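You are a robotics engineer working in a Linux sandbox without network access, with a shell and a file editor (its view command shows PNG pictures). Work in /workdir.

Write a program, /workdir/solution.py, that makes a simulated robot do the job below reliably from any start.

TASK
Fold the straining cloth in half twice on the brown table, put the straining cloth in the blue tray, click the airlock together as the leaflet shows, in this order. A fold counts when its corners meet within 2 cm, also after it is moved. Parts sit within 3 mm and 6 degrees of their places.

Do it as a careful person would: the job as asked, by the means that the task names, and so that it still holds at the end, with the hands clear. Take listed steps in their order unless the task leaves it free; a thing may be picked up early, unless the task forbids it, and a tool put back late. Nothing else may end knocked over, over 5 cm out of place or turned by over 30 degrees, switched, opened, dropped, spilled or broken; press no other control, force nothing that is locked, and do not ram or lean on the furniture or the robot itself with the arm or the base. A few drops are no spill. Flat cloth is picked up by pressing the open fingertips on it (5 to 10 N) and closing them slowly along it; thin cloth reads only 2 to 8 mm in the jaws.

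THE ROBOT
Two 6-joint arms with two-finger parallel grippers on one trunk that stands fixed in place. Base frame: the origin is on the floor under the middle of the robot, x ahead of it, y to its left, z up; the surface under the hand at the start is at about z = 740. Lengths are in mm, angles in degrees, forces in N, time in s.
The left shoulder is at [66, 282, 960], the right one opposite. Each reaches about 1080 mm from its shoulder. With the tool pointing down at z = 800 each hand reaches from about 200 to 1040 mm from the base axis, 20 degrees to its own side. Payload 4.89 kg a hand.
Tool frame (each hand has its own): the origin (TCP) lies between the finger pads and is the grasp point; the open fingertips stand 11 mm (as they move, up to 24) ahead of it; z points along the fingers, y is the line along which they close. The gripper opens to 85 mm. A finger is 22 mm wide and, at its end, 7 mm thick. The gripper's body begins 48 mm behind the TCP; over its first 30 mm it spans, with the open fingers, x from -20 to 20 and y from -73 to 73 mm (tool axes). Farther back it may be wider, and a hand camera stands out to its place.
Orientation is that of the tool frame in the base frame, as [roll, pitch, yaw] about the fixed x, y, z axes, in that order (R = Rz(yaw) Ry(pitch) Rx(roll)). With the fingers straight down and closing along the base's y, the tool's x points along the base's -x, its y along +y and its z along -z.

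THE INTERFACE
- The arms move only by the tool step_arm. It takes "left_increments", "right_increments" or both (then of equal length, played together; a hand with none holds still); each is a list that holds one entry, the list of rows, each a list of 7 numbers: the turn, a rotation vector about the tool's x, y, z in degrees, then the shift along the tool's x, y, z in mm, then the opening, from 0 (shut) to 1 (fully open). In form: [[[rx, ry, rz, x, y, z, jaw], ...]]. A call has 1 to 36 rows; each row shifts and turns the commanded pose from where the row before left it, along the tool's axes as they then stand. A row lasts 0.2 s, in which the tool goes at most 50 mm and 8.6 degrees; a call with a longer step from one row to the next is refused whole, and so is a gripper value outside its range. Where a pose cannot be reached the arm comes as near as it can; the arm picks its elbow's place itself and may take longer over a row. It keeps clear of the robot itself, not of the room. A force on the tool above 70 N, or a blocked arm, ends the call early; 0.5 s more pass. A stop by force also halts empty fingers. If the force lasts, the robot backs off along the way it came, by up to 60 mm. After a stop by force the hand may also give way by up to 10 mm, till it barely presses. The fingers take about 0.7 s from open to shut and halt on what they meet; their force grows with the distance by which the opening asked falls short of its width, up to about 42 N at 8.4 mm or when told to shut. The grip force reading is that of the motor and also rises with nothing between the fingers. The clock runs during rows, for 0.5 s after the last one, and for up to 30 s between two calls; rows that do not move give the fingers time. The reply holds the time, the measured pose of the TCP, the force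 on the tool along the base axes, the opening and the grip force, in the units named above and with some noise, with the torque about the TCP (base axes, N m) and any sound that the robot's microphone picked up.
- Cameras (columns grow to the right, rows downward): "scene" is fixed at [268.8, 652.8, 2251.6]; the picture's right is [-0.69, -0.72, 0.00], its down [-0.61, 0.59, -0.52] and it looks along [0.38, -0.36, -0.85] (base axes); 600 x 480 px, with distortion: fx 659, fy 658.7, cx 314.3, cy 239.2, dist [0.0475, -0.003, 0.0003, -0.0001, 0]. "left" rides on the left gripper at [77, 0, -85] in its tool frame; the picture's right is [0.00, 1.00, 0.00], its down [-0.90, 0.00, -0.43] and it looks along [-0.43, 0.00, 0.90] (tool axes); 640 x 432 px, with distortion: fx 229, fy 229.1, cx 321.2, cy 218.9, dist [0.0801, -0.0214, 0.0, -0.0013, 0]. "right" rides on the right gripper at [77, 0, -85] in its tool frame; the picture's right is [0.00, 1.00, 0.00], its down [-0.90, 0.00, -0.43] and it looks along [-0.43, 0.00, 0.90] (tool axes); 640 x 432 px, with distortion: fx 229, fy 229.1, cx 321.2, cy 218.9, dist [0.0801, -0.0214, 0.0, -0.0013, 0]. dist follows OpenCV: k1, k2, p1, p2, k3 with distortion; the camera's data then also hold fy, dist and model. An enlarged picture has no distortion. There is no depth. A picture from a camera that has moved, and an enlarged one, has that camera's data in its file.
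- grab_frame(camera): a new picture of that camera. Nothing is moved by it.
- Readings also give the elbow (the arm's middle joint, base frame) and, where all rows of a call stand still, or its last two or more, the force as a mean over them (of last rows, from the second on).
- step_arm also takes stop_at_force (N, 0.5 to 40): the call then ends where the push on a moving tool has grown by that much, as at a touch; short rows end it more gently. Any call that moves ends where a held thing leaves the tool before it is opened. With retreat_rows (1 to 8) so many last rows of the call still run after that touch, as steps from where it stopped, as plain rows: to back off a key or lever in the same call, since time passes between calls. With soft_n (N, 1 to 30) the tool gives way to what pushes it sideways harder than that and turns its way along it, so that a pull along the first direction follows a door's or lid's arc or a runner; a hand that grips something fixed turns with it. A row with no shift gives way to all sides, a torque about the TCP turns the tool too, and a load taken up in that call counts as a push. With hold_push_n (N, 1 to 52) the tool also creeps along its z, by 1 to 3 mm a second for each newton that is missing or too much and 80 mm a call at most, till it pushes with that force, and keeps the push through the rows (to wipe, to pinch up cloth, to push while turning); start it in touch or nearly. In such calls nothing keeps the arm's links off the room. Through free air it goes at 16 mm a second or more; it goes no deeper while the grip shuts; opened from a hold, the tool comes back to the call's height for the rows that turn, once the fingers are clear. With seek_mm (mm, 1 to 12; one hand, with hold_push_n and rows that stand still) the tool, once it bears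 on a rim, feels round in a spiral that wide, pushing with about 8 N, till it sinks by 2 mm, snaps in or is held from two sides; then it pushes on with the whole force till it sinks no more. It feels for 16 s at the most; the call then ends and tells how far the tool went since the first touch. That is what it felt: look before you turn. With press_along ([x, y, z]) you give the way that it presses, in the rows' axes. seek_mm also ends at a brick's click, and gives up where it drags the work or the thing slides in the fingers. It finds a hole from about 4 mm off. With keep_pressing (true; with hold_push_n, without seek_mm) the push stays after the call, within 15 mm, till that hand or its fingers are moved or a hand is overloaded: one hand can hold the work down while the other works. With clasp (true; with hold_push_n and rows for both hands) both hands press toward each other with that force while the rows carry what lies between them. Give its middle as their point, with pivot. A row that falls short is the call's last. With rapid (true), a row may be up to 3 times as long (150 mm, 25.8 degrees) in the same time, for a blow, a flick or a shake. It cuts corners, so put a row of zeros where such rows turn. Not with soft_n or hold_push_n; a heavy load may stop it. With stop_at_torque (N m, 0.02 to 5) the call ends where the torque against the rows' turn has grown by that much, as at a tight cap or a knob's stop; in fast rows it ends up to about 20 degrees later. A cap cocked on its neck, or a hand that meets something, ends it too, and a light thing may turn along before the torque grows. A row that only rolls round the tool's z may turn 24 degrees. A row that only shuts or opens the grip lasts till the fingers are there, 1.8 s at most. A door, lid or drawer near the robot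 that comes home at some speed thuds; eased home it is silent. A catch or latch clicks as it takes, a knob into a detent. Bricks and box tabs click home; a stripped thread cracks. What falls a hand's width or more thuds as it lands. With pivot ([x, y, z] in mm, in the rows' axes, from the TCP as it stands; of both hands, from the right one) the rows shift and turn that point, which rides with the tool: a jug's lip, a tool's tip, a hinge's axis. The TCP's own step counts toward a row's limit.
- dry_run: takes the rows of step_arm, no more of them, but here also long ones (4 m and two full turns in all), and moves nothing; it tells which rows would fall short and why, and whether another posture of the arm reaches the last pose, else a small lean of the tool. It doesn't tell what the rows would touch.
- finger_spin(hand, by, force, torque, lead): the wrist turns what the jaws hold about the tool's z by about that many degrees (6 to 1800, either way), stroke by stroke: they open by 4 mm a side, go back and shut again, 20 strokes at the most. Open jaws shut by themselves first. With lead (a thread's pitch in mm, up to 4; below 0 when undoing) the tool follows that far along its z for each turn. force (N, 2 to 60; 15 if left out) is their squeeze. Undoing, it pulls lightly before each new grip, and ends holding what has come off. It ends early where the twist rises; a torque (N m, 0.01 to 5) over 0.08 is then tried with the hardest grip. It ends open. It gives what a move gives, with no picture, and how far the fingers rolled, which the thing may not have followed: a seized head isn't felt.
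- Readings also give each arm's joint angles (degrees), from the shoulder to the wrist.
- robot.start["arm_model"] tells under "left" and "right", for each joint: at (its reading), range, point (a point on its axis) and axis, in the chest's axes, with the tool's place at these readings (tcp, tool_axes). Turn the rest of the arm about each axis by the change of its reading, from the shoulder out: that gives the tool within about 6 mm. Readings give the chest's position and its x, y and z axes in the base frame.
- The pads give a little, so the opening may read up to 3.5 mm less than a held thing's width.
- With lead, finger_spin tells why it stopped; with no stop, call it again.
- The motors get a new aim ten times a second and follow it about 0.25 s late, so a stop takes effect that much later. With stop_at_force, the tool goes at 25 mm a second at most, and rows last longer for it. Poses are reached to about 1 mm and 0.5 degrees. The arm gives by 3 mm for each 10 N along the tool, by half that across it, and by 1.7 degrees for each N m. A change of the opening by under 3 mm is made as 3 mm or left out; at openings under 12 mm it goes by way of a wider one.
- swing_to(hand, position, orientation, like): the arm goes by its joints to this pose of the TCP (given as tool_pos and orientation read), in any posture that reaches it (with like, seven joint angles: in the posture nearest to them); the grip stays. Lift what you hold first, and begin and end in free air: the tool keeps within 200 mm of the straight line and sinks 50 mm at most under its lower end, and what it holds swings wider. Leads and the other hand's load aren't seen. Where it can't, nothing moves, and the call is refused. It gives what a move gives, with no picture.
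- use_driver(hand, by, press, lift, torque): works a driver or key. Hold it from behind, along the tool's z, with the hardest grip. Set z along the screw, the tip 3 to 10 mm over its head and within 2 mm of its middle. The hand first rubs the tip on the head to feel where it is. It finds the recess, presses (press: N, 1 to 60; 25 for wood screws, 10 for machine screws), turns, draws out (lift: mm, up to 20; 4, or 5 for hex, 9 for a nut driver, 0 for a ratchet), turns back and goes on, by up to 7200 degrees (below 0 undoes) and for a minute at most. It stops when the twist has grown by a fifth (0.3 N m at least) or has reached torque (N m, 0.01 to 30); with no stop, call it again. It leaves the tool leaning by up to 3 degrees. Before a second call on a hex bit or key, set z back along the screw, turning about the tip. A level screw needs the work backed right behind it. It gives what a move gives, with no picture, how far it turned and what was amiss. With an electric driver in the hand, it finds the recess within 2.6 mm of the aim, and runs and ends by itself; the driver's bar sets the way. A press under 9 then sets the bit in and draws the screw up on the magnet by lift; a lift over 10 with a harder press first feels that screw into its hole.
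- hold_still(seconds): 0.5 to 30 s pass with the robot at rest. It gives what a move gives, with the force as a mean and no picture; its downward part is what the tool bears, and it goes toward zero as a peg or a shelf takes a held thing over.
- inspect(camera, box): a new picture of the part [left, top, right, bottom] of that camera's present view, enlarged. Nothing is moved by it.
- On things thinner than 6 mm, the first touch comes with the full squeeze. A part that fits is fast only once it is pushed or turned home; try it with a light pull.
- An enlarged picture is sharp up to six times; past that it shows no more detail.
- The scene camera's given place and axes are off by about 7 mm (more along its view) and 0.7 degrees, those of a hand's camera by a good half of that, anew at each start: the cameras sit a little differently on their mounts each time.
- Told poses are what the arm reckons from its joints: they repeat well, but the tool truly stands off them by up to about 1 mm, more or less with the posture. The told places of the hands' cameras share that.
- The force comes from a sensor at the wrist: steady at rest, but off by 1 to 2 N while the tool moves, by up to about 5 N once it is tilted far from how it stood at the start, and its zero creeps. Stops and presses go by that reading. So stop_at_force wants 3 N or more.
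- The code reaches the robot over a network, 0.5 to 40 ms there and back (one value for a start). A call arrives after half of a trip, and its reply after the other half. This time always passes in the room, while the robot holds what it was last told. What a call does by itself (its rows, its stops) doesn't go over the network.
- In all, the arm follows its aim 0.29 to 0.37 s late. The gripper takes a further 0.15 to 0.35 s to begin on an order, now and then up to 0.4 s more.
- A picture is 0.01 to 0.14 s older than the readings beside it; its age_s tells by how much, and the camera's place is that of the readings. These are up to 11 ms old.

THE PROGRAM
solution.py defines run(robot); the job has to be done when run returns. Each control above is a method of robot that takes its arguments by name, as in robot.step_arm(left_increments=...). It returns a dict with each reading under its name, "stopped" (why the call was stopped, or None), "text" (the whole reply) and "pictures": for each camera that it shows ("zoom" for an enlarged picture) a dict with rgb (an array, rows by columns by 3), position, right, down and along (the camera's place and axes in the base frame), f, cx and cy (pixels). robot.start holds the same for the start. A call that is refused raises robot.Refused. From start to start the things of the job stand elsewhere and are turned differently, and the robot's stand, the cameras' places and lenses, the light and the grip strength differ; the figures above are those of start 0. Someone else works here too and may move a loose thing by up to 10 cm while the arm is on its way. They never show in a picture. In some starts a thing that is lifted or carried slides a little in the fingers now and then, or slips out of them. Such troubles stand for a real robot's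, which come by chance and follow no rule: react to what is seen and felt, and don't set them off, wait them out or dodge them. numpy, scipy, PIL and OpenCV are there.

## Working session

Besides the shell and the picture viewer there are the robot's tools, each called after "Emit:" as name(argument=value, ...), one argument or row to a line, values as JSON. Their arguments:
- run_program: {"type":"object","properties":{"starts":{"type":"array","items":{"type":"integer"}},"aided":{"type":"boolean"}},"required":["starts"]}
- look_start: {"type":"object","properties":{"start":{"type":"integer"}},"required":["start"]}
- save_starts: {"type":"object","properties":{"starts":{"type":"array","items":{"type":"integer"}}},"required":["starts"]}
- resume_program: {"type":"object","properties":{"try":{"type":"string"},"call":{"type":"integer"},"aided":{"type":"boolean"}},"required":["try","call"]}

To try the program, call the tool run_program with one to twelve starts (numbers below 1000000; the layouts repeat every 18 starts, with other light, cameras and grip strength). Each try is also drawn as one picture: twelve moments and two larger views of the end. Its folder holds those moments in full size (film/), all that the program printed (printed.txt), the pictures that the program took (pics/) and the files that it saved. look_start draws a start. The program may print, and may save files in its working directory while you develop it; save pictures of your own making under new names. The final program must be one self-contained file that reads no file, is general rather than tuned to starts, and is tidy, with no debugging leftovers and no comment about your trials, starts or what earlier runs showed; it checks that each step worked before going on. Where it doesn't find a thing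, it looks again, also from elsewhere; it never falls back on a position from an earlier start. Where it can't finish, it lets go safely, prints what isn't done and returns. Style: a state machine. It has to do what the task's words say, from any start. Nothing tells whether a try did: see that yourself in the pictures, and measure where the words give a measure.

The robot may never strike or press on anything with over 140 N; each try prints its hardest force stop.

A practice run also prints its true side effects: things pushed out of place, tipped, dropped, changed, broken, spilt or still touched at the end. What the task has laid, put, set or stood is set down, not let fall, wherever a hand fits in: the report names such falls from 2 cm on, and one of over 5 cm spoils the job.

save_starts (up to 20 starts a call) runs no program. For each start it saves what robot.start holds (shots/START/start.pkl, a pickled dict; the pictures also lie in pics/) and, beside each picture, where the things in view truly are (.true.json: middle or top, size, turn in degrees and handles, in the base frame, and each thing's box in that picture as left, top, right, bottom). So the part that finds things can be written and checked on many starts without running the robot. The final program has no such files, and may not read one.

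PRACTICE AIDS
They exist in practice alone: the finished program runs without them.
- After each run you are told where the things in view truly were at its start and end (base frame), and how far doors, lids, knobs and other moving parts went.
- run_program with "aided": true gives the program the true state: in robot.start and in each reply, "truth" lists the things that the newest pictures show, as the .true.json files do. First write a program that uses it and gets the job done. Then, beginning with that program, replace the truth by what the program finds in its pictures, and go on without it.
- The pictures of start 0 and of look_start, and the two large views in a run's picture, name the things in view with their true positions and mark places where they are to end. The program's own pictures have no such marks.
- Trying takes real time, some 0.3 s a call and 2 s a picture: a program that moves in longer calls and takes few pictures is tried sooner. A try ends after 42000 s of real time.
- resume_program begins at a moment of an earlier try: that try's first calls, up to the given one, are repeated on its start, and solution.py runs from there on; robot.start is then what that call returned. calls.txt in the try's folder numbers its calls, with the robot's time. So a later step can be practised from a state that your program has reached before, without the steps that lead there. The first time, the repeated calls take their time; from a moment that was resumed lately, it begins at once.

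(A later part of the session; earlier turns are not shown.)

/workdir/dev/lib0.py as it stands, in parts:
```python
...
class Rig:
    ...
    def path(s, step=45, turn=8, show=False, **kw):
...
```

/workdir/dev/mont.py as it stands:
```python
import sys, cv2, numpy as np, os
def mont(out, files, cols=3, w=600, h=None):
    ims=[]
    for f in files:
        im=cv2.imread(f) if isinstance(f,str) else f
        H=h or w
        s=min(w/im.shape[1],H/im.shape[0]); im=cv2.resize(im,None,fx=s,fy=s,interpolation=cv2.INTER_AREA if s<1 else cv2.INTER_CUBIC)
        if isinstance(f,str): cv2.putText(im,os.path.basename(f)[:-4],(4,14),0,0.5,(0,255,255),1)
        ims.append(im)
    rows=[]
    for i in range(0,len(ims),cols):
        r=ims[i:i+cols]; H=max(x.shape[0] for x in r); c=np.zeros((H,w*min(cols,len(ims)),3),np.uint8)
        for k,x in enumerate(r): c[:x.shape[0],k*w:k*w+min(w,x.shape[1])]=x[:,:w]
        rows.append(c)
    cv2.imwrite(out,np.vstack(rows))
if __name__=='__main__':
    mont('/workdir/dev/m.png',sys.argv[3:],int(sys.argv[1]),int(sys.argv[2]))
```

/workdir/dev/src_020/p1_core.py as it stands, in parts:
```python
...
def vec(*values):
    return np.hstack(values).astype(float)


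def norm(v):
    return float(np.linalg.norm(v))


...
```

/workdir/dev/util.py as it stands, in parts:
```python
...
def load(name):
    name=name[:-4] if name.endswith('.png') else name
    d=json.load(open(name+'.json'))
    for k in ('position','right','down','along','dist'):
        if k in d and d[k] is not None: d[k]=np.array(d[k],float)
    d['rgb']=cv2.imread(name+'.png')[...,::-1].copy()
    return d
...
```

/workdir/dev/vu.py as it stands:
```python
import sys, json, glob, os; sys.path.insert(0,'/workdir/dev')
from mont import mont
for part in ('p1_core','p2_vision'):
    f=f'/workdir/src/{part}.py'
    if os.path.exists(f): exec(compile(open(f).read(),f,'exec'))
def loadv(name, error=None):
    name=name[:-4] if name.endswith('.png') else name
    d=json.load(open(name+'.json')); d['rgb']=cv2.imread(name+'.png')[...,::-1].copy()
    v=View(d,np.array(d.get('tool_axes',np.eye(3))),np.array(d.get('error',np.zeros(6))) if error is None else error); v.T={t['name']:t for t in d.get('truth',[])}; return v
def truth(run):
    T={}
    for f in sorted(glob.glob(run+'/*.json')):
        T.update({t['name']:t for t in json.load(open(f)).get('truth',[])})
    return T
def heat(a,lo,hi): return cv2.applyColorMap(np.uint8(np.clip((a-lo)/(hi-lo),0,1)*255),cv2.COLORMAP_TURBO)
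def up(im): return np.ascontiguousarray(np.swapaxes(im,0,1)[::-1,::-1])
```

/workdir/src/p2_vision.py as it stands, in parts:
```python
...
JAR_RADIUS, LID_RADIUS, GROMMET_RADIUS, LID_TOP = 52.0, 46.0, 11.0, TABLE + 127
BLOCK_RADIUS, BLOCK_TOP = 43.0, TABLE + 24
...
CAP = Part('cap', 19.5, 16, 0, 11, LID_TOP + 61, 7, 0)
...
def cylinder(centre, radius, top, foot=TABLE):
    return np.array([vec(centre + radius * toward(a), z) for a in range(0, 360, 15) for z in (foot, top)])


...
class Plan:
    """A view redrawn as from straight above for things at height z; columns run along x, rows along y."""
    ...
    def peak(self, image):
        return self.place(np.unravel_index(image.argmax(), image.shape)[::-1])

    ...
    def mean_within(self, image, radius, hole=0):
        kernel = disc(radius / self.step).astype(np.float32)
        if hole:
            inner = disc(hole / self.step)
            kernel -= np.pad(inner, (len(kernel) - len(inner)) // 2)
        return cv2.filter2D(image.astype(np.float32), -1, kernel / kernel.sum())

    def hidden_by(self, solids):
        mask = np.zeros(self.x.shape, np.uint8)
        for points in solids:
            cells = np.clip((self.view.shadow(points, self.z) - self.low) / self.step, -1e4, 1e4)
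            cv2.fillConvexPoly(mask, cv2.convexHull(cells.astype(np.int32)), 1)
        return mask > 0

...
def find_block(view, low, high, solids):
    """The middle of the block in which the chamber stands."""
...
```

Emit:
run_program(
  starts=[348,349,350,351,352,353,354,355,356,357,358,359],
  aided=true,
)

```text
start 348: the program ran to its end; ended at 652 s after 365 calls; force stops 0; side effects: none; picture: runs/022_start348/film.png
truly, at the start (base frame, mm): straining cloth middle [805.0, -14.0, 760.0], its own corners [[813.0, 72.0, 741.0], [895.0, 36.0, 754.0], [722.0, -89.0, 741.0], [772.0, 51.0, 749.0]], 26% lying open; brown table top [918.0, -25.0, 740.0], turned -90.0 degrees; tray top [787.0, -336.0, 744.0], turned -88.0 degrees; starter jar middle [872.0, 275.0, 804.0], turned -109.0 degrees; airlock bell middle [1065.0, -206.0, 756.0], turned -4.0 degrees; airlock chamber middle [741.0, 232.0, 781.0], turned -19.0 degrees; airlock cap middle [949.0, -271.0, 748.0], turned -33.0 degrees; blue tray middle [787.0, -336.0, 751.0], turned -88.0 degrees; drying block middle [741.0, 232.0, 752.0], turned -109.0 degrees
truly, at the end (base frame, mm): straining cloth middle [787.0, -339.0, 746.0], its own corners [[711.0, -421.0, 747.0], [710.0, -416.0, 747.0], [705.0, -420.0, 746.0], [704.0, -422.0, 745.0]], 27% lying open; brown table top [918.0, -25.0, 740.0], turned -90.0 degrees; tray top [787.0, -335.0, 744.0], turned -88.0 degrees; starter jar middle [872.0, 275.0, 804.0], turned -109.0 degrees; airlock bell middle [872.0, 276.0, 906.0], turned 40.0 degrees; airlock chamber middle [872.0, 275.0, 886.0], turned -13.0 degrees; airlock cap middle [872.0, 275.0, 921.0], turned 2.0 degrees; drying block middle [741.0, 232.0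, 752.0], turned -109.0 degrees; blue tray middle [787.0, -335.0, 751.0], turned -88.0 degrees
hand_over: the cap has been moved
done
P0.25 P0.54 F0.85 turn[4, 6] seco[4, 8] put_[7] retu[9] rt=4059

start 349: the program ran to its end; ended at 684 s after 373 calls; force stops 0; side effects: none; picture: runs/022_start349/film.png
truly, at the start (base frame, mm): straining cloth middle [805.0, -14.0, 760.0], its own corners [[813.0, 72.0, 741.0], [895.0, 36.0, 754.0], [722.0, -89.0, 741.0], [772.0, 51.0, 749.0]], 26% lying open; brown table top [918.0, -25.0, 740.0], turned -90.0 degrees; tray top [791.0, -272.0, 744.0], turned -88.0 degrees; starter jar middle [855.0, 267.0, 804.0], turned -119.0 degrees; airlock bell middle [942.0, -174.0, 756.0], turned -34.0 degrees; airlock chamber middle [704.0, 136.0, 781.0], turned -25.0 degrees; airlock cap middle [1015.0, -297.0, 748.0], turned 11.0 degrees; blue tray middle [791.0, -272.0, 751.0], turned -88.0 degrees; drying block middle [704.0, 136.0, 752.0], turned -115.0 degrees
truly, at the end (base frame, mm): straining cloth middle [792.0, -277.0, 747.0], its own corners [[714.0, -353.0, 747.0], [717.0, -361.0, 745.0], [708.0, -354.0, 745.0], [715.0, -360.0, 745.0]], 26% lying open; brown table top [918.0, -25.0, 740.0], turned -90.0 degrees; tray top [790.0, -272.0, 744.0], turned -88.0 degrees; starter jar middle [855.0, 267.0, 804.0], turned -119.0 degrees; airlock bell middle [854.0, 265.0, 906.0], turned -2.0 degrees; airlock chamber middle [855.0, 267.0, 886.0], turned -11.0 degrees; airlock cap middle [855.0, 267.0, 921.0], turned 49.0 degrees; drying block middle [704.0, 136.0, 752.0], turned -115.0 degrees; blue tray middle [790.0, -272.0, 751.0], turned -88.0 degrees
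second_fold: the overhanging side was not taken flat
done
P0.26 P0.56 F0.90 turn[3, 5] seco[2, 5] seco[6, 10] put_[11] retu[11] rt=4288

start 350: the program ran to its end; ended at 1480 s after 936 calls; force stops 0; side effects: none; picture: runs/022_start350/film.png
truly, at the start (base frame, mm): straining cloth middle [805.0, -14.0, 760.0], its own corners [[813.0, 72.0, 741.0], [895.0, 36.0, 754.0], [722.0, -89.0, 741.0], [772.0, 51.0, 749.0]], 26% lying open; tray top [784.0, -301.0, 744.0], turned -80.0 degrees; starter jar middle [892.0, 163.0, 804.0], turned -87.0 degrees; airlock bell middle [882.0, -95.0, 756.0], turned 16.0 degrees; airlock chamber middle [689.0, 148.0, 781.0], turned -13.0 degrees; airlock cap middle [1002.0, -282.0, 748.0], turned -22.0 degrees; drying block middle [689.0, 148.0, 752.0], turned -103.0 degrees; blue tray middle [784.0, -301.0, 751.0], turned -80.0 degrees
truly, at the end (base frame, mm): straining cloth middle [788.0, -305.0, 746.0], its own corners [[723.0, -395.0, 747.0], [720.0, -394.0, 747.0], [718.0, -397.0, 745.0], [721.0, -394.0, 745.0]], 27% lying open; brown table top [918.0, -25.0, 740.0], turned -90.0 degrees; tray top [784.0, -301.0, 744.0], turned -81.0 degrees; starter jar middle [892.0, 163.0, 804.0], turned -87.0 degrees; airlock bell middle [768.0, -35.0, 756.0], turned 24.0 degrees; airlock chamber middle [689.0, 148.0, 781.0], turned -13.0 degrees; airlock cap middle [832.0, -25.0, 748.0], turned 9.0 degrees; blue tray middle [784.0, -301.0, 751.0], turned -81.0 degrees; drying block middle [689.0, 148.0, 752.0], turned -103.0 degrees
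hand_over: the right hand stopped short of [834. -24. 783.]: stopped in row 8 (right hand): the held thing left the tool; the commanded pose is now the measured one
take_part: the chamber is not on the table
take_part: the chamber is not on the table
take_part: the chamber is not on the table
take_part: the chamber is not on the table
take_part: the chamber is not on the table
take_part: the chamber is not on the table
take_part: the chamber is not on the table
take_part: the chamber is not on the table
take_part: the chamber is not on the table
take_part: the chamber is not on the table
take_part: the chamber is not on the table
giving up: press_part has been tried too often
not done: clicking the airlock together
P0.26 P0.56 F0.88 turn[2, 7] seco[2, 7] put_[4] retu[5] rt=6391

start 351: the program ran to its end; ended at 645 s after 366 calls; force stops 0; side effects: none; picture: runs/022_start351/film.png
truly, at the start (base frame, mm): straining cloth middle [805.0, -14.0, 760.0], its own corners [[813.0, 72.0, 741.0], [895.0, 36.0, 754.0], [722.0, -89.0, 741.0], [772.0, 51.0, 749.0]], 26% lying open; brown table top [918.0, -25.0, 740.0], turned -90.0 degrees; tray top [773.0, -298.0, 744.0], turned -88.0 degrees; starter jar middle [731.0, 147.0, 804.0], turned -88.0 degrees; airlock bell middle [1077.0, -153.0, 756.0], turned -16.0 degrees; airlock chamber middle [759.0, 258.0, 781.0], turned -32.0 degrees; airlock cap middle [954.0, -271.0, 748.0], turned 17.0 degrees; drying block middle [759.0, 258.0, 752.0], turned -122.0 degrees; blue tray middle [773.0, -298.0, 751.0], turned -88.0 degrees
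truly, at the end (base frame, mm): straining cloth middle [773.0, -300.0, 746.0], its own corners [[694.0, -381.0, 746.0], [696.0, -378.0, 746.0], [691.0, -374.0, 745.0], [695.0, -381.0, 745.0]], 27% lying open; brown table top [918.0, -25.0, 740.0], turned -90.0 degrees; tray top [773.0, -299.0, 744.0], turned -88.0 degrees; starter jar middle [731.0, 147.0, 804.0], turned -88.0 degrees; airlock bell middle [731.0, 146.0, 906.0], turned 8.0 degrees; airlock chamber middle [731.0, 147.0, 886.0], turned 19.0 degrees; airlock cap middle [731.0, 147.0, 921.0], turned 42.0 degrees; drying block middle [759.0, 258.0, 752.0], turned -122.0 degrees; blue tray middle [773.0, -299.0, 751.0], turned -88.0 degrees; airlock leaflet middle [1013.0, 278.0, 873.0], turned -89.0 degrees
hand_over: the bell has been moved
done
P0.26 P0.54 F0.90 turn[1, 2] seco[2, 3] put_[8] retu[9] rt=4056

start 352: the program ran to its end; ended at 902 s after 546 calls; force stops 0; side effects: none; picture: runs/022_start352/film.png
truly, at the start (base frame, mm): straining cloth middle [805.0, -14.0, 760.0], its own corners [[813.0, 72.0, 741.0], [895.0, 36.0, 754.0], [722.0, -89.0, 741.0], [772.0, 51.0, 749.0]], 26% lying open; brown table top [918.0, -25.0, 740.0], turned -90.0 degrees; tray top [763.0, -295.0, 744.0], turned -85.0 degrees; starter jar middle [947.0, 258.0, 804.0], turned -92.0 degrees; airlock bell middle [917.0, -112.0, 756.0], turned -14.0 degrees; airlock chamber middle [781.0, 160.0, 781.0], turned -10.0 degrees; airlock cap middle [993.0, -290.0, 748.0], turned 31.0 degrees; blue tray middle [763.0, -295.0, 751.0], turned -85.0 degrees; drying block middle [781.0, 160.0, 752.0], turned -100.0 degrees
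truly, at the end (base frame, mm): straining cloth middle [766.0, -298.0, 746.0], its own corners [[694.0, -383.0, 746.0], [695.0, -384.0, 746.0], [690.0, -379.0, 745.0], [692.0, -385.0, 745.0]], 27% lying open; brown table top [918.0, -25.0, 740.0], turned -90.0 degrees; tray top [764.0, -295.0, 744.0], turned -85.0 degrees; starter jar middle [947.0, 258.0, 804.0], turned -92.0 degrees; airlock bell middle [949.0, 258.0, 906.0], turned 80.0 degrees; airlock chamber middle [947.0, 258.0, 886.0], turned -2.0 degrees; airlock cap middle [947.0, 258.0, 921.0], turned 70.0 degrees; blue tray middle [764.0, -295.0, 751.0], turned -85.0 degrees; drying block middle [781.0, 160.0, 752.0], turned -100.0 degrees
hand_over: the right hand stopped short of [768. -10. 787.]: stopped in row 19 (right hand): the held thing left the tool; the commanded pose is now the measured one
hand_over: the bell is not where it was
seat_part: the left hand stopped short of [915. 185. 973.]: stopped in row 6 (left hand): the held thing left the tool; the commanded pose is now the measured one
take_part: the bell is not where it was
done
P0.26 P0.54 F0.90 turn[2, 2] seco[2, 2] put_[7] retu[7] rt=4811

start 353: the program ran to its end; ended at 638 s after 346 calls; force stops 0; side effects: none; picture: runs/022_start353/film.png
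truly, at the start (base frame, mm): straining cloth middle [805.0, -14.0, 760.0], its own corners [[813.0, 72.0, 741.0], [895.0, 36.0, 754.0], [722.0, -89.0, 741.0], [772.0, 51.0, 749.0]], 26% lying open; brown table top [918.0, -25.0, 740.0], turned -90.0 degrees; tray top [742.0, -301.0, 744.0], turned -90.0 degrees; starter jar middle [902.0, 295.0, 804.0], turned -106.0 degrees; airlock bell middle [917.0, -167.0, 756.0], turned -1.0 degrees; airlock chamber middle [730.0, 199.0, 781.0], turned -35.0 degrees; airlock cap middle [1013.0, -307.0, 748.0], turned 6.0 degrees; drying block middle [730.0, 199.0, 752.0], turned -125.0 degrees; blue tray middle [742.0, -301.0, 751.0], turned -90.0 degrees
truly, at the end (base frame, mm): straining cloth middle [742.0, -306.0, 747.0], its own corners [[665.0, -385.0, 747.0], [663.0, -381.0, 747.0], [663.0, -387.0, 746.0], [661.0, -388.0, 745.0]], 27% lying open; brown table top [918.0, -25.0, 740.0], turned -90.0 degrees; tray top [742.0, -301.0, 744.0], turned -90.0 degrees; starter jar middle [901.0, 295.0, 804.0], turned -106.0 degrees; airlock bell middle [899.0, 293.0, 906.0], turned 38.0 degrees; airlock chamber middle [901.0, 295.0, 886.0], turned -28.0 degrees; airlock cap middle [901.0, 295.0, 921.0], turned 62.0 degrees; blue tray middle [742.0, -301.0, 751.0], turned -90.0 degrees; drying block middle [730.0, 199.0, 752.0], turned -125.0 degrees
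done
P0.26 P0.54 F0.89 turn[3, 6] seco[4, 6] put_[8] retu[7] rt=3886

start 354: the program ran to its end; ended at 670 s after 371 calls; force stops 0; side effects: none; picture: runs/022_start354/film.png
truly, at the start (base frame, mm): straining cloth middle [805.0, -14.0, 760.0], its own corners [[813.0, 72.0, 741.0], [895.0, 36.0, 754.0], [722.0, -89.0, 741.0], [772.0, 51.0, 749.0]], 26% lying open; brown table top [918.0, -25.0, 740.0], turned -90.0 degrees; tray top [764.0, -309.0, 744.0], turned -82.0 degrees; starter jar middle [868.0, 297.0, 804.0], turned -76.0 degrees; airlock bell middle [903.0, -92.0, 756.0], turned 20.0 degrees; airlock chamber middle [732.0, 254.0, 781.0], turned 9.0 degrees; airlock cap middle [958.0, -268.0, 748.0], turned 12.0 degrees; blue tray middle [764.0, -309.0, 751.0], turned -82.0 degrees; drying block middle [732.0, 254.0, 752.0], turned -81.0 degrees
truly, at the end (base frame, mm): straining cloth middle [765.0, -310.0, 747.0], its own corners [[697.0, -401.0, 746.0], [699.0, -402.0, 745.0], [693.0, -396.0, 745.0], [700.0, -403.0, 745.0]], 27% lying open; brown table top [918.0, -25.0, 740.0], turned -90.0 degrees; tray top [764.0, -308.0, 744.0], turned -82.0 degrees; starter jar middle [868.0, 297.0, 804.0], turned -76.0 degrees; airlock bell middle [868.0, 296.0, 906.0], turned 51.0 degrees; airlock chamber middle [868.0, 297.0, 886.0], turned 15.0 degrees; airlock cap middle [868.0, 297.0, 921.0], turned 50.0 degrees; drying block middle [732.0, 254.0, 752.0], turned -81.0 degrees; blue tray middle [764.0, -308.0, 751.0], turned -82.0 degrees
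done
P0.26 P0.55 F0.89 turn[1, 2] seco[1, 2] put_[10] retu[10] rt=4027

start 355: the program ran to its end; ended at 736 s after 441 calls; force stops 0; side effects: none; picture: runs/022_start355/film.png
truly, at the start (base frame, mm): straining cloth middle [805.0, -14.0, 760.0], its own corners [[813.0, 72.0, 741.0], [895.0, 36.0, 754.0], [722.0, -89.0, 741.0], [772.0, 51.0, 749.0]], 26% lying open; brown table top [918.0, -25.0, 740.0], turned -90.0 degrees; tray top [780.0, -293.0, 744.0], turned -100.0 degrees; starter jar middle [899.0, 303.0, 804.0], turned -75.0 degrees; airlock bell middle [876.0, -87.0, 756.0], turned 4.0 degrees; airlock chamber middle [671.0, 156.0, 781.0], turned -34.0 degrees; airlock cap middle [954.0, -296.0, 748.0], turned -22.0 degrees; drying block middle [671.0, 156.0, 752.0], turned -124.0 degrees; blue tray middle [780.0, -293.0, 751.0], turned -100.0 degrees
truly, at the end (base frame, mm): straining cloth middle [781.0, -299.0, 746.0], its own corners [[691.0, -364.0, 749.0], [687.0, -363.0, 746.0], [689.0, -364.0, 746.0], [687.0, -365.0, 745.0]], 26% lying open; brown table top [918.0, -25.0, 740.0], turned -90.0 degrees; tray top [779.0, -292.0, 744.0], turned -99.0 degrees; starter jar middle [899.0, 303.0, 804.0], turned -75.0 degrees; airlock bell middle [899.0, 303.0, 906.0], turned 51.0 degrees; airlock chamber middle [899.0, 303.0, 886.0], turned -8.0 degrees; airlock cap middle [899.0, 303.0, 921.0], turned 141.0 degrees; drying block middle [679.0, 163.0, 752.0], turned -111.0 degrees; blue tray middle [779.0, -292.0, 751.0], turned -99.0 degrees
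take_part: the cap has been moved
take_part: the cap is not where it was
done
P0.26 P0.56 F0.89 turn[3, 5] seco[3, 5] put_[5] retu[6] rt=4186

start 356: the program ran to its end; ended at 699 s after 393 calls; force stops 0; side effects: none; picture: runs/022_start356/film.png
truly, at the start (base frame, mm): straining cloth middle [805.0, -14.0, 760.0], its own corners [[813.0, 72.0, 741.0], [895.0, 36.0, 754.0], [722.0, -89.0, 741.0], [772.0, 51.0, 749.0]], 26% lying open; brown table top [918.0, -25.0, 740.0], turned -90.0 degrees; tray top [742.0, -318.0, 744.0], turned -93.0 degrees; starter jar middle [903.0, 182.0, 804.0], turned -76.0 degrees; airlock bell middle [883.0, -114.0, 756.0], turned 34.0 degrees; airlock chamber middle [745.0, 277.0, 781.0], turned 4.0 degrees; airlock cap middle [1069.0, -167.0, 748.0], turned 8.0 degrees; blue tray middle [742.0, -318.0, 751.0], turned -93.0 degrees; drying block middle [745.0, 277.0, 752.0], turned -86.0 degrees
truly, at the end (base frame, mm): straining cloth middle [741.0, -322.0, 747.0], its own corners [[658.0, -396.0, 749.0], [654.0, -393.0, 747.0], [654.0, -394.0, 746.0], [653.0, -395.0, 745.0]], 27% lying open; brown table top [918.0, -25.0, 740.0], turned -90.0 degrees; tray top [742.0, -319.0, 744.0], turned -93.0 degrees; starter jar middle [903.0, 182.0, 804.0], turned -76.0 degrees; airlock bell middle [901.0, 181.0, 906.0], turned 43.0 degrees; airlock chamber middle [903.0, 182.0, 886.0], turned 13.0 degrees; airlock cap middle [832.0, -2.0, 748.0], turned 31.0 degrees; drying block middle [745.0, 277.0, 752.0], turned -86.0 degrees; blue tray middle [742.0, -319.0, 751.0], turned -93.0 degrees
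seat_part: nothing bears the cap
seat_part: nothing bears the cap
seat_part: nothing bears the cap
seat_part: nothing bears the cap
seat_part: nothing bears the cap
seat_part: nothing bears the cap
seat_part: nothing bears the cap
seat_part: nothing bears the cap
giving up: seat_part has been tried too often
not done: clicking the airlock together
P0.26 P0.56 F0.89 turn[2, 2] seco[1, 3] put_[4] retu[6] rt=4134

start 357: the program ran to its end; ended at 635 s after 353 calls; force stops 0; side effects: none; picture: runs/022_start357/film.png
truly, at the start (base frame, mm): straining cloth middle [805.0, -14.0, 760.0], its own corners [[813.0, 72.0, 741.0], [895.0, 36.0, 754.0], [722.0, -89.0, 741.0], [772.0, 51.0, 749.0]], 26% lying open; brown table top [918.0, -25.0, 740.0], turned -90.0 degrees; tray top [799.0, -272.0, 744.0], turned -90.0 degrees; starter jar middle [900.0, 303.0, 804.0], turned -82.0 degrees; airlock bell middle [987.0, -86.0, 756.0], turned 35.0 degrees; airlock chamber middle [723.0, 222.0, 781.0], turned -5.0 degrees; airlock cap middle [978.0, -311.0, 748.0], turned -24.0 degrees; blue tray middle [799.0, -272.0, 751.0], turned -90.0 degrees; drying block middle [723.0, 222.0, 752.0], turned -95.0 degrees
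truly, at the end (base frame, mm): straining cloth middle [799.0, -271.0, 746.0], its own corners [[718.0, -350.0, 747.0], [723.0, -347.0, 748.0], [716.0, -353.0, 745.0], [719.0, -349.0, 746.0]], 27% lying open; brown table top [918.0, -25.0, 740.0], turned -90.0 degrees; tray top [800.0, -269.0, 744.0], turned -90.0 degrees; starter jar middle [900.0, 303.0, 804.0], turned -82.0 degrees; airlock bell middle [900.0, 302.0, 906.0], turned 70.0 degrees; airlock chamber middle [900.0, 303.0, 886.0], turned 3.0 degrees; airlock cap middle [900.0, 303.0, 921.0], turned 22.0 degrees; drying block middle [723.0, 222.0, 752.0], turned -95.0 degrees; blue tray middle [800.0, -269.0, 751.0], turned -90.0 degrees
done
P0.26 P0.53 E0.72 F0.98 turn[3, 5] seco[4, 6] put_[9] retu[9] rt=4047

start 358: the program ran to its end; ended at 651 s after 366 calls; force stops 0; side effects: none; picture: runs/022_start358/film.png
truly, at the start (base frame, mm): straining cloth middle [805.0, -14.0, 760.0], its own corners [[813.0, 72.0, 741.0], [895.0, 36.0, 754.0], [722.0, -89.0, 741.0], [772.0, 51.0, 749.0]], 26% lying open; brown table top [918.0, -25.0, 740.0], turned -90.0 degrees; tray top [744.0, -329.0, 744.0], turned -88.0 degrees; starter jar middle [946.0, 267.0, 804.0], turned -103.0 degrees; airlock bell middle [859.0, -102.0, 756.0], turned -24.0 degrees; airlock chamber middle [694.0, 209.0, 781.0], turned 34.0 degrees; airlock cap middle [958.0, -281.0, 748.0], turned -11.0 degrees; drying block middle [694.0, 209.0, 752.0], turned -56.0 degrees
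truly, at the end (base frame, mm): straining cloth middle [746.0, -333.0, 746.0], its own corners [[671.0, -416.0, 747.0], [667.0, -413.0, 747.0], [667.0, -414.0, 746.0], [665.0, -415.0, 745.0]], 26% lying open; brown table top [918.0, -25.0, 740.0], turned -90.0 degrees; tray top [745.0, -331.0, 744.0], turned -89.0 degrees; starter jar middle [946.0, 267.0, 804.0], turned -103.0 degrees; airlock bell middle [947.0, 267.0, 906.0], turned 5.0 degrees; airlock chamber middle [946.0, 267.0, 886.0], turned 43.0 degrees; airlock cap middle [946.0, 267.0, 921.0], turned 26.0 degrees; drying block middle [694.0, 209.0, 752.0], turned -56.0 degrees; blue tray middle [745.0, -331.0, 751.0], turned -89.0 degrees
done
P0.26 P0.54 F0.90 turn[1, 4] seco[4, 4] put_[5] retu[7] rt=3920

start 359: the program ran to its end; ended at 1010 s after 588 calls; force stops 0; side effects: none; picture: runs/022_start359/film.png
truly, at the start (base frame, mm): straining cloth middle [805.0, -14.0, 760.0], its own corners [[813.0, 72.0, 741.0], [895.0, 36.0, 754.0], [722.0, -89.0, 741.0], [772.0, 51.0, 749.0]], 26% lying open; brown table top [918.0, -25.0, 740.0], turned -90.0 degrees; tray top [799.0, -301.0, 744.0], turned -91.0 degrees; starter jar middle [882.0, 235.0, 804.0], turned -110.0 degrees; airlock bell middle [999.0, -103.0, 756.0], turned 25.0 degrees; airlock chamber middle [663.0, 174.0, 781.0], turned -28.0 degrees; airlock cap middle [962.0, -300.0, 748.0], turned -25.0 degrees; drying block middle [663.0, 174.0, 752.0], turned -118.0 degrees
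truly, at the end (base frame, mm): straining cloth middle [800.0, -300.0, 746.0], its own corners [[718.0, -377.0, 746.0], [722.0, -375.0, 747.0], [721.0, -383.0, 745.0], [723.0, -382.0, 746.0]], 27% lying open; brown table top [918.0, -25.0, 740.0], turned -90.0 degrees; tray top [799.0, -298.0, 744.0], turned -91.0 degrees; starter jar middle [882.0, 235.0, 804.0], turned -110.0 degrees; airlock bell middle [829.0, -45.0, 756.0], turned 64.0 degrees; airlock chamber middle [882.0, 235.0, 886.0], turned -16.0 degrees; airlock cap middle [836.0, 0.0, 748.0], turned -3.0 degrees; drying block middle [663.0, 174.0, 752.0], turned -118.0 degrees; blue tray middle [799.0, -298.0, 751.0], turned -91.0 degrees
seat_part: the left hand stopped short of [865. 160. 973.]: stopped in row 4 (left hand): the held thing left the tool; the commanded pose is now the measured one
stand_up: the fingers met something on their way to the bell
stand_up: the fingers met something on their way to the bell
stand_up: the fingers met something on their way to the bell
stand_up: the fingers met something on their way to the bell
stand_up: the fingers met something on their way to the bell
stand_up: the fingers met something on their way to the bell
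stand_up: the fingers met something on their way to the bell
stand_up: the fingers met something on their way to the bell
stand_up: the fingers met something on their way to the bell
stand_up: the fingers met something on their way to the bell
giving up: stand_up has been tried too often
not done: clicking the airlock together
P0.26 P0.54 E0.71 F0.99 turn[3, 3] seco[3, 4] put_[10] retu[8] rt=4995
```

```bash
cd /workdir; echo 350; sed -n 1,30p runs/022_start350/log.txt | grep -v shot | cut -c1-170; grep -n -m1 -A22 "== take_part" runs/022_start350/log.txt | tr '\n' ' ' | cut -c1-700; echo; echo 356; grep -n -m1 -B32 -A12 "nothing bears" runs/022_start356/log.txt | cut -c1-170
```

```text
350
== survey c0 rt0 t0 l(600,212,1045.4) w85.1 r(587,-240,1007.3) w85.1
  disagreement 0.63
  calibrate [0.06, -1.34, -4.92, 0.15, 0.01, 0.07] t25 l(913,240,948.1) w85.1 r(640,-400,989.7) w85.1
  locate jar [892.8, 162.2] off [0.8, -0.8] t32 l(859,95,972.7) w85.1
  disagreement 0.20
  calibrate [-0.78, 3.48, -3.02, 0.48, 0.17, 0.03] t64 l(640,330,990.3) w85.1 r(982,-362,899.2) w85.1
  locate_edge 592.0 t73 r(677,-30,960.4) w85.1
== shift_tray c50 rt243 t73
  locate_tray [783.7, -301.2] 9.7 true [(None, -80.0), ([784.0, -301.0, 751.0], -80.0)] t76 r(765,-260,1105.4) w85.1
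  touch False t83 r(673,-320,752.2) w26.0
  grip ['right'] 0 t85 r(673,-320,752.1) w2.9
  grip ['right'] 16 t90 r(607,-489,751.7) w16.1
223:== take_part c290 rt3685 t541 224-   shot 056 225-   shot 057 226-   shot 058 227-   shot 059 228-   shot 060 229-   shot 061 230-   shot 062 231-   shot 063 232-   shot 064 233-   shot 065 234-   shot 066 235-   shot 067 236-   shot 068 237-   shot 069 238-   shot 070 239-  TROUBLE Lost('the chamber is not on the table') t605 l(899,130,999.7) w20.9 r(639,-401,990.3) w16.1 240-  grip ['left'] 20 t607 241-  grip ['right'] 20 t608 r(639,-401,990.4) w20.0 242-== press_part c341 rt3870 t613 l(640,330,989.0) w20.9 r(640,-399,990.2) w20.0 243-  grip ['left'] 23 t616 l(893,162,948.7) w23.5 244-  touch False t618 l(893,162,913.3) w23.5 245-== take_part c344 rt3884 t618 

356
240-  plan_grip yaw -32 lean 2 jaw 20 t547
241-   shot 057
242-  filled 1.00
243-  touch False t552 l(767,-14,762.3) w42.0
244-  grip ['left'] 14 t554 l(767,-14,762.4) w20.0
245-  take  t556 l(766,-14,803.3) w20.0
246-== seat_part c312 rt3597 t556
247-   shot 058
248-  locate jar [903.3, 182.5] off [0.3, 0.5] t561 l(872,111,973.5) w20.0
249-  touch True t568 l(903,182,921.0) w20.0
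250-  grip ['left'] 36 t569 l(903,182,921.0) w36.0
251-== press_part c319 rt3644 t570 l(903,182,965.8) w36.0
252-  grip ['left'] 0 t572 l(902,182,951.7) w0.0
253-  touch True t575 l(903,182,922.4) w0.0
254-  grip ['left'] 0 t577 l(903,182,922.3) w0.0 F[0, 0, 12]
255-  press 12 t577 l(903,182,922.3) w0.0 F[0, 0, 12]
256-  touch True t579
257-== take_part c326 rt3679 t580 l(902,183,955.6) w0.0
258-   shot 059
259-  locate cap [833.8, -2.1] off [-0.2, 0.9] t586 l(793,61,941.1) w0.0
260-   shot 060
261-  locate cap lie [833.8, -2.1] tilt 0 to -125 true [[834.0, -3.0, 748.0], 0] t587
262-  plan_grip yaw -29 lean 2 jaw 39.0 t587
263-   shot 061
264-  filled 1.00
265-  touch False t595 l(834,-3,743.3) w61.6
266-  grip ['left'] 34 t597 l(834,-3,743.3) w39.3
267-  take  t599 l(834,-2,784.4) w39.3
268-== seat_part c337 rt3734 t599
269-   shot 062
270-  locate jar [903.0, 182.5] off [-0.0, 0.5] t604 l(872,110,972.9) w38.4
271-  touch False t609 l(904,182,910.4) w38.4
272:  TROUBLE Trouble('nothing bears the cap') t609
273-== seat_part c342 rt3775 t609
274-   shot 063
275-  locate jar [903.2, 182.5] off [0.2, 0.5] t614 l(872,111,973.0) w38.4
276-  touch False t619 l(903,182,910.3) w38.4
277-  TROUBLE Trouble('nothing bears the cap') t619
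278-== seat_part c347 rt3816 t619
279-   shot 064
280-  locate jar [903.1, 182.5] off [0.1, 0.5] t623 l(873,111,972.6) w38.4
281-  touch False t629 l(904,182,911.8) w38.4
282-  TROUBLE Trouble('nothing bears the cap') t629
283-== seat_part c352 rt3859 t629
284-   shot 065
```

```bash
cd /workdir && echo 359; grep -n -m1 -B22 -A14 "met something" runs/022_start359/log.txt | cut -c1-190; echo 355;  grep -n -m1 -B8 -A50 "cap has been moved" runs/022_start355/log.txt | grep -v shot | cut -c1-170; python3 - <<'EOF'
import glob,json
last=None
for f in sorted(glob.glob('/workdir/runs/022_start355/*.json')):
    t={t['name']:t for t in json.load(open(f)).get('truth',[])}.get('drying block')
    if t and (t['centre'],t['yaw'])!=last: last=(t['centre'],t['yaw']); print(f[-30:],last)
EOF
```

```text
359
245-== seat_part c305 rt3799 t561
246-== take_part c305 rt3799 t561
247-   shot 053
248-   shot 054
249-   shot 055
250-  locate bell [829.8, -45.2] off [0.8, -0.2] t567 l(862,-64,880.8) w15.2
251-   shot 056
252-  locate bell lie [829.7, -45.0] tilt 180 to -125 true [[829.0, -45.0, 756.0], 180] t568
253-== stand_up c315 rt3819 t568
254-   shot 057
255-  locate bell [828.9, -44.0] off [-0.1, 1.0] t575 l(793,22,881.6) w15.2
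256-   shot 058
257-  locate bell lie [828.9, -44.0] tilt 180 to -125 true [[829.0, -45.0, 756.0], 180] t576
258-   shot 059
259-   shot 060
260-  locate bell [828.8, -43.8] off [-0.2, 1.2] t593 l(791,24,879.6) w15.2 r(641,-401,990.0) w15.8
261-   shot 061
262-  locate bell lie [828.8, -43.8] tilt 180 to -125 true [[829.0, -45.0, 756.0], 180] t594
263-  plan_grip yaw -31 lean 0 jaw 20 t594
264-   shot 062
265-  filled 1.00
266-  touch True t603 l(829,-45,754.1) w41.9
267:  TROUBLE Trouble('the fingers met something on their way to the bell') t603
268-  grip ['left'] 42 t604
269-  grip ['right'] 20 t605 r(641,-401,990.0) w20.1
270-== take_part c337 rt3924 t609 l(640,330,990.1) w41.9 r(640,-399,990.2) w20.1
271-   shot 063
272-  locate bell [828.8, -44.0] off [-0.2, 1.0] t615 l(793,24,882.0) w41.9
273-   shot 064
274-  locate bell lie [828.8, -44.0] tilt 180 to -125 true [[829.0, -45.0, 756.0], 180] t616
275-== stand_up c342 rt3944 t616
276-   shot 065
277-  locate bell [828.8, -44.0] off [-0.2, 1.0] t617
278-   shot 066
279-  locate bell lie [828.8, -44.0] tilt 180 to -125 true [[829.0, -45.0, 756.0], 180] t618
280-   shot 067
281-   shot 068
355
253-== take_part c322 rt3684 t567 l(899,302,956.5) w0.0
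255-  locate cap [831.8, -0.3] off [-0.2, -0.3] t572 l(790,66,880.8) w0.0
257-  locate cap lie [831.8, -0.3] tilt 0 to -125 true [[832.0, 0.0, 748.0], 0] t574
258-  plan_grip yaw -29 lean 0 jaw 39.0 t574
260-  filled 0.00
261:  TROUBLE Trouble('the cap has been moved') t581 l(832,-0,767.9) w61.1
262-  grip ['left'] 61 t582
263-  grip ['right'] 20 t582 r(640,-400,989.0) w20.0
264-== take_part c333 rt3738 t586 l(638,330,988.4) w61.1
274-  locate cap [659.7, -27.1] off [-1.3, -0.1] t618 l(639,329,990.6) w61.1 r(717,22,880.6) w20.0
276-  TROUBLE Trouble('the cap is not where it was') t621 r(724,15,881.0) w20.0
277-  grip ['left'] 61 t622
278-  grip ['right'] 20 t622
279-== take_part c363 rt3841 t626 l(640,330,989.2) w61.1 r(639,-400,989.9) w20.0
281-  locate cap [660.4, -27.8] off [-0.6, -0.8] t630 l(722,-73,880.4) w61.1
283-  locate cap lie [660.4, -27.8] tilt 90 to -47 true [[661.0, -27.0, 760.0], 90] t631
284-== stand_up c368 rt3856 t631
286-  locate cap [660.3, -27.8] off [-0.7, -0.8] t632
288-  locate cap lie [660.4, -27.8] tilt 90 to -47 true [[661.0, -27.0, 760.0], 90] t633
291-  locate cap [660.6, -27.6] off [-0.4, -0.6] t647 l(721,-73,882.1) w61.1
293-  locate cap lie [660.6, -27.6] tilt 90 to -47 true [[661.0, -27.0, 760.0], 90] t648
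295-  filled 0.03
296-  filled 0.00
297-  filled 0.00
298-  filled 0.03
299-  filled 0.01
300-  filled 0.00
301-  filled 0.00
302-  filled 0.01
303-  plan_grip yaw -47 lean 0 jaw 39.0 t649
305-  filled 1.00
306-  touch False t655 l(661,-28,751.9) w61.1
307-  grip ['left'] 34 t657 l(661,-28,751.9) w39.2
308-  take  t658 l(660,-28,792.2) w39.2
309-  touch True t664 l(766,-10,751.9) w39.2
310-  grip ['left'] 55 t665 l(766,-10,751.8) w55.2
311-  set_down  t666 l(767,-11,797.0) w55.2
022_start355/001_survey_l.json ([671.0, 156.0, 752.0], -124.0)
art355/024_assess_cloth_r.json ([679.0, 164.0, 752.0], -111.0)
_start355/054_seat_part_l.json ([679.0, 163.0, 752.0], -111.0)
```

```bash
cd /workdir && grep -n -B42 "shot 024" runs/022_start355/log.txt | grep -v "edges\|true \[\[" | cut -c1-150; python3 dev/mont.py 3 420 runs/022_start350/00[89]_*.png runs/022_start350/05[67]_*.png runs/022_start356/06[12]_*.png
```

```text
24-== shift_tray c50 rt212 t73
25-   shot 017
26-  locate_tray [778.8, -292.4] -9.8 true [(None, -100.0), ([780.0, -293.0, 751.0], -100.0)] t76 r(765,-259,1105.4) w85.1
27-  touch False t83 r(668,-273,751.6) w25.9
28-  grip ['right'] 0 t84 r(668,-273,751.7) w2.9
29-  grip ['right'] 16 t90 r(607,-488,751.9) w16.0
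30-   shot 018
31-  locate_tray [719.1, -482.0] 0.6 true [(None, -89.0), ([720.0, -485.0, 751.0], -89.0)] t96 r(765,-261,1105.0) w16.0
32-== park_parts c62 rt283 t96
33-   shot 019
34-   shot 020
35-  locate bell [875.3, -87.1] off [-0.7, -0.1] t104 r(827,-147,881.4) w16.0
36-   shot 021
38-  plan_grip yaw 22 lean 0 jaw 20 t105
39-   shot 022
40-  filled 1.00
41-  touch False t114 r(875,-87,746.7) w41.9
42-  grip ['right'] 14 t116 r(875,-87,746.8) w20.8
43-  take  t118 r(875,-88,786.4) w20.8
44-  touch True t125 r(905,-555,754.5) w20.0
45-  grip ['right'] 36 t126 r(905,-555,754.5) w36.0
46-  set_down  t127 r(905,-554,799.6) w36.0
47-== assess_cloth c81 rt403 t127
48-   shot 023
49-  see cover 0.26 box [797.8, -27.1] a42 260x160 line -70
52-      t132 r(774,-130,1073.9) w85.1
53-== spread_by_pinch c84 rt420 t132
54-  can_move True t132
55-  grip ['left'] 0 t143 l(838,76,744.0) w1.9 F[1, 0, 6] r(751,-116,741.0) w36.0
56-  press 7 t143 l(838,76,744.0) w1.9 F[1, 0, 6]
57-  grip ['right'] 0 t147 l(837,76,744.0) w1.9 F[1, 0, 6] r(752,-115,741.6) w1.6 F[-1, -1, 8]
58-  press 7 t147 l(837,76,744.0) w1.9 F[1, 0, 6] r(752,-115,741.6) w1.6 F[-1, -1, 8]
59-  pinch  t148 l(837,77,767.7) w1.9 r(751,-116,765.6) w1.6
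60-  hang  t152 l(542,33,1090.6) w1.9 r(541,-171,1089.5) w1.6
61-  touch False t156 l(542,110,1091.1) w1.9 r(540,-249,1090.0) w1.6
62-  pull_taut  t157 l(542,104,1091.0) w1.9 r(542,-244,1091.2) w1.6
63-  grip ['left', 'right'] 22 t164 l(877,104,750.9) w22.1 r(876,-243,746.4) w21.6
64-  draw_on  t166 l(898,103,791.6) w22.1 r(898,-242,792.0) w21.6
65-== assess_cloth c95 rt1003 t166
66:   shot 024
```

View /workdir/dev/m.png

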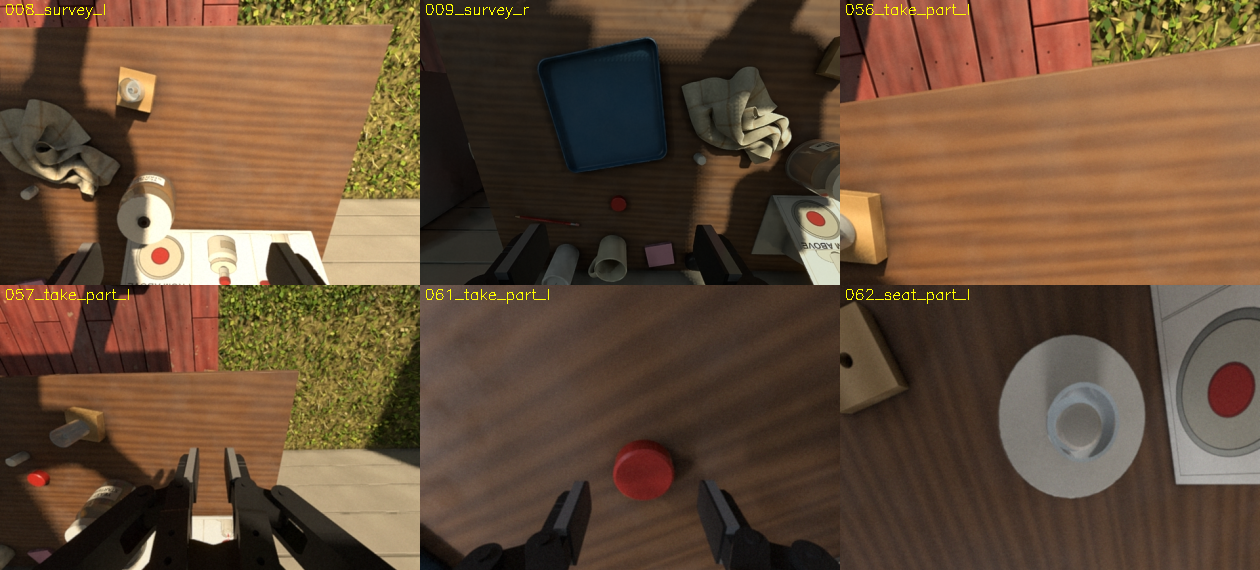

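```bash
cd /workdir && cat > dev/t_block.py <<'EOF'
import sys; sys.path.insert(0,'/workdir/dev')
from vu import *
out=[]
for run in [r for p in sys.argv[1:] for r in sorted(glob.glob('/workdir/runs/'+p))]:
    fs=[f for f in sorted(glob.glob(run+'/0*_survey_l.png')) if np.ptp(json.load(open(f[:-4]+'.json'))['region'],axis=0)[0]>500][1:]
    v=loadv(fs[0]); low,high=map(np.array,v.picture['region']); j=vec(*v.T['starter jar']['centre'][:2]); b=vec(*v.T['airlock chamber']['centre'][:2])
    S=[cylinder(j,JAR_RADIUS+5,LID_TOP+2),cylinder(j,CAP.radius+5,CAP.seated+2)]
    r=find_block(v,low,high,S); out.append(f"{run[-3:]}:{None if r is None else (r-b).round().astype(int).tolist()}")
    if r is None or norm(r-b)>12:
        plan = Plan(v, low, high, BLOCK_TOP); yellow = plan.green - plan.blue
        tan = plan.seen & (plan.warmth < -0.06) & (yellow > np.median(yellow[plan.seen]) + 0.06); free = ~plan.hidden_by(S)
        score = np.where(plan.mean_within((tan | plan.pale) & free, 27) > 0.8, plan.mean_within(tan & free, 31) - plan.mean_within((tan | plan.pale) & free, 62, 46), 0)
        n,lab=cv2.connectedComponents(np.uint8(score>0.1)); print(run[-3:],b,[(plan.peak(score*(lab==k)).tolist(),round(float(score[lab==k].max()),2)) for k in range(1,n)])
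print(*out)
EOF
python3 dev/t_block.py '022_*' '021_*'
```

```text
350 [689. 148.] [([691.0, 155.0], 0.39), ([601.0, 569.0], 0.41)]
352 [781. 160.] [([774.0, 159.0], 0.45), ([602.0, 568.0], 0.43)]
354 [732. 254.] [([726.0, 251.0], 0.41), ([599.0, 569.0], 0.4)]
355 [671. 156.] [([674.0, 161.0], 0.49), ([603.0, 569.0], 0.47)]
356 [745. 277.] [([740.0, 272.0], 0.46), ([603.0, 569.0], 0.44)]
357 [723. 222.] [([724.0, 219.0], 0.45), ([604.0, 569.0], 0.43)]
348:[-2, 0] 349:[-2, 9] 350:[-42, 204] 351:[-6, -5] 352:[-29, 53] 353:[-2, 0] 354:[-16, 22] 355:[-13, 90] 356:[-30, 46] 357:[-43, 123] 358:[1, 0] 359:[1, 2] 336:[-4, -2] 337:[2, 5] 338:[-2, -3] 339:[-2, 0] 340:[-3, 2] 341:[-1, 5] 342:[-8, -1] 343:[-7, 7] 344:[-4, -5] 345:[2, 1] 346:[-2, 6] 347:[0, -2]
```

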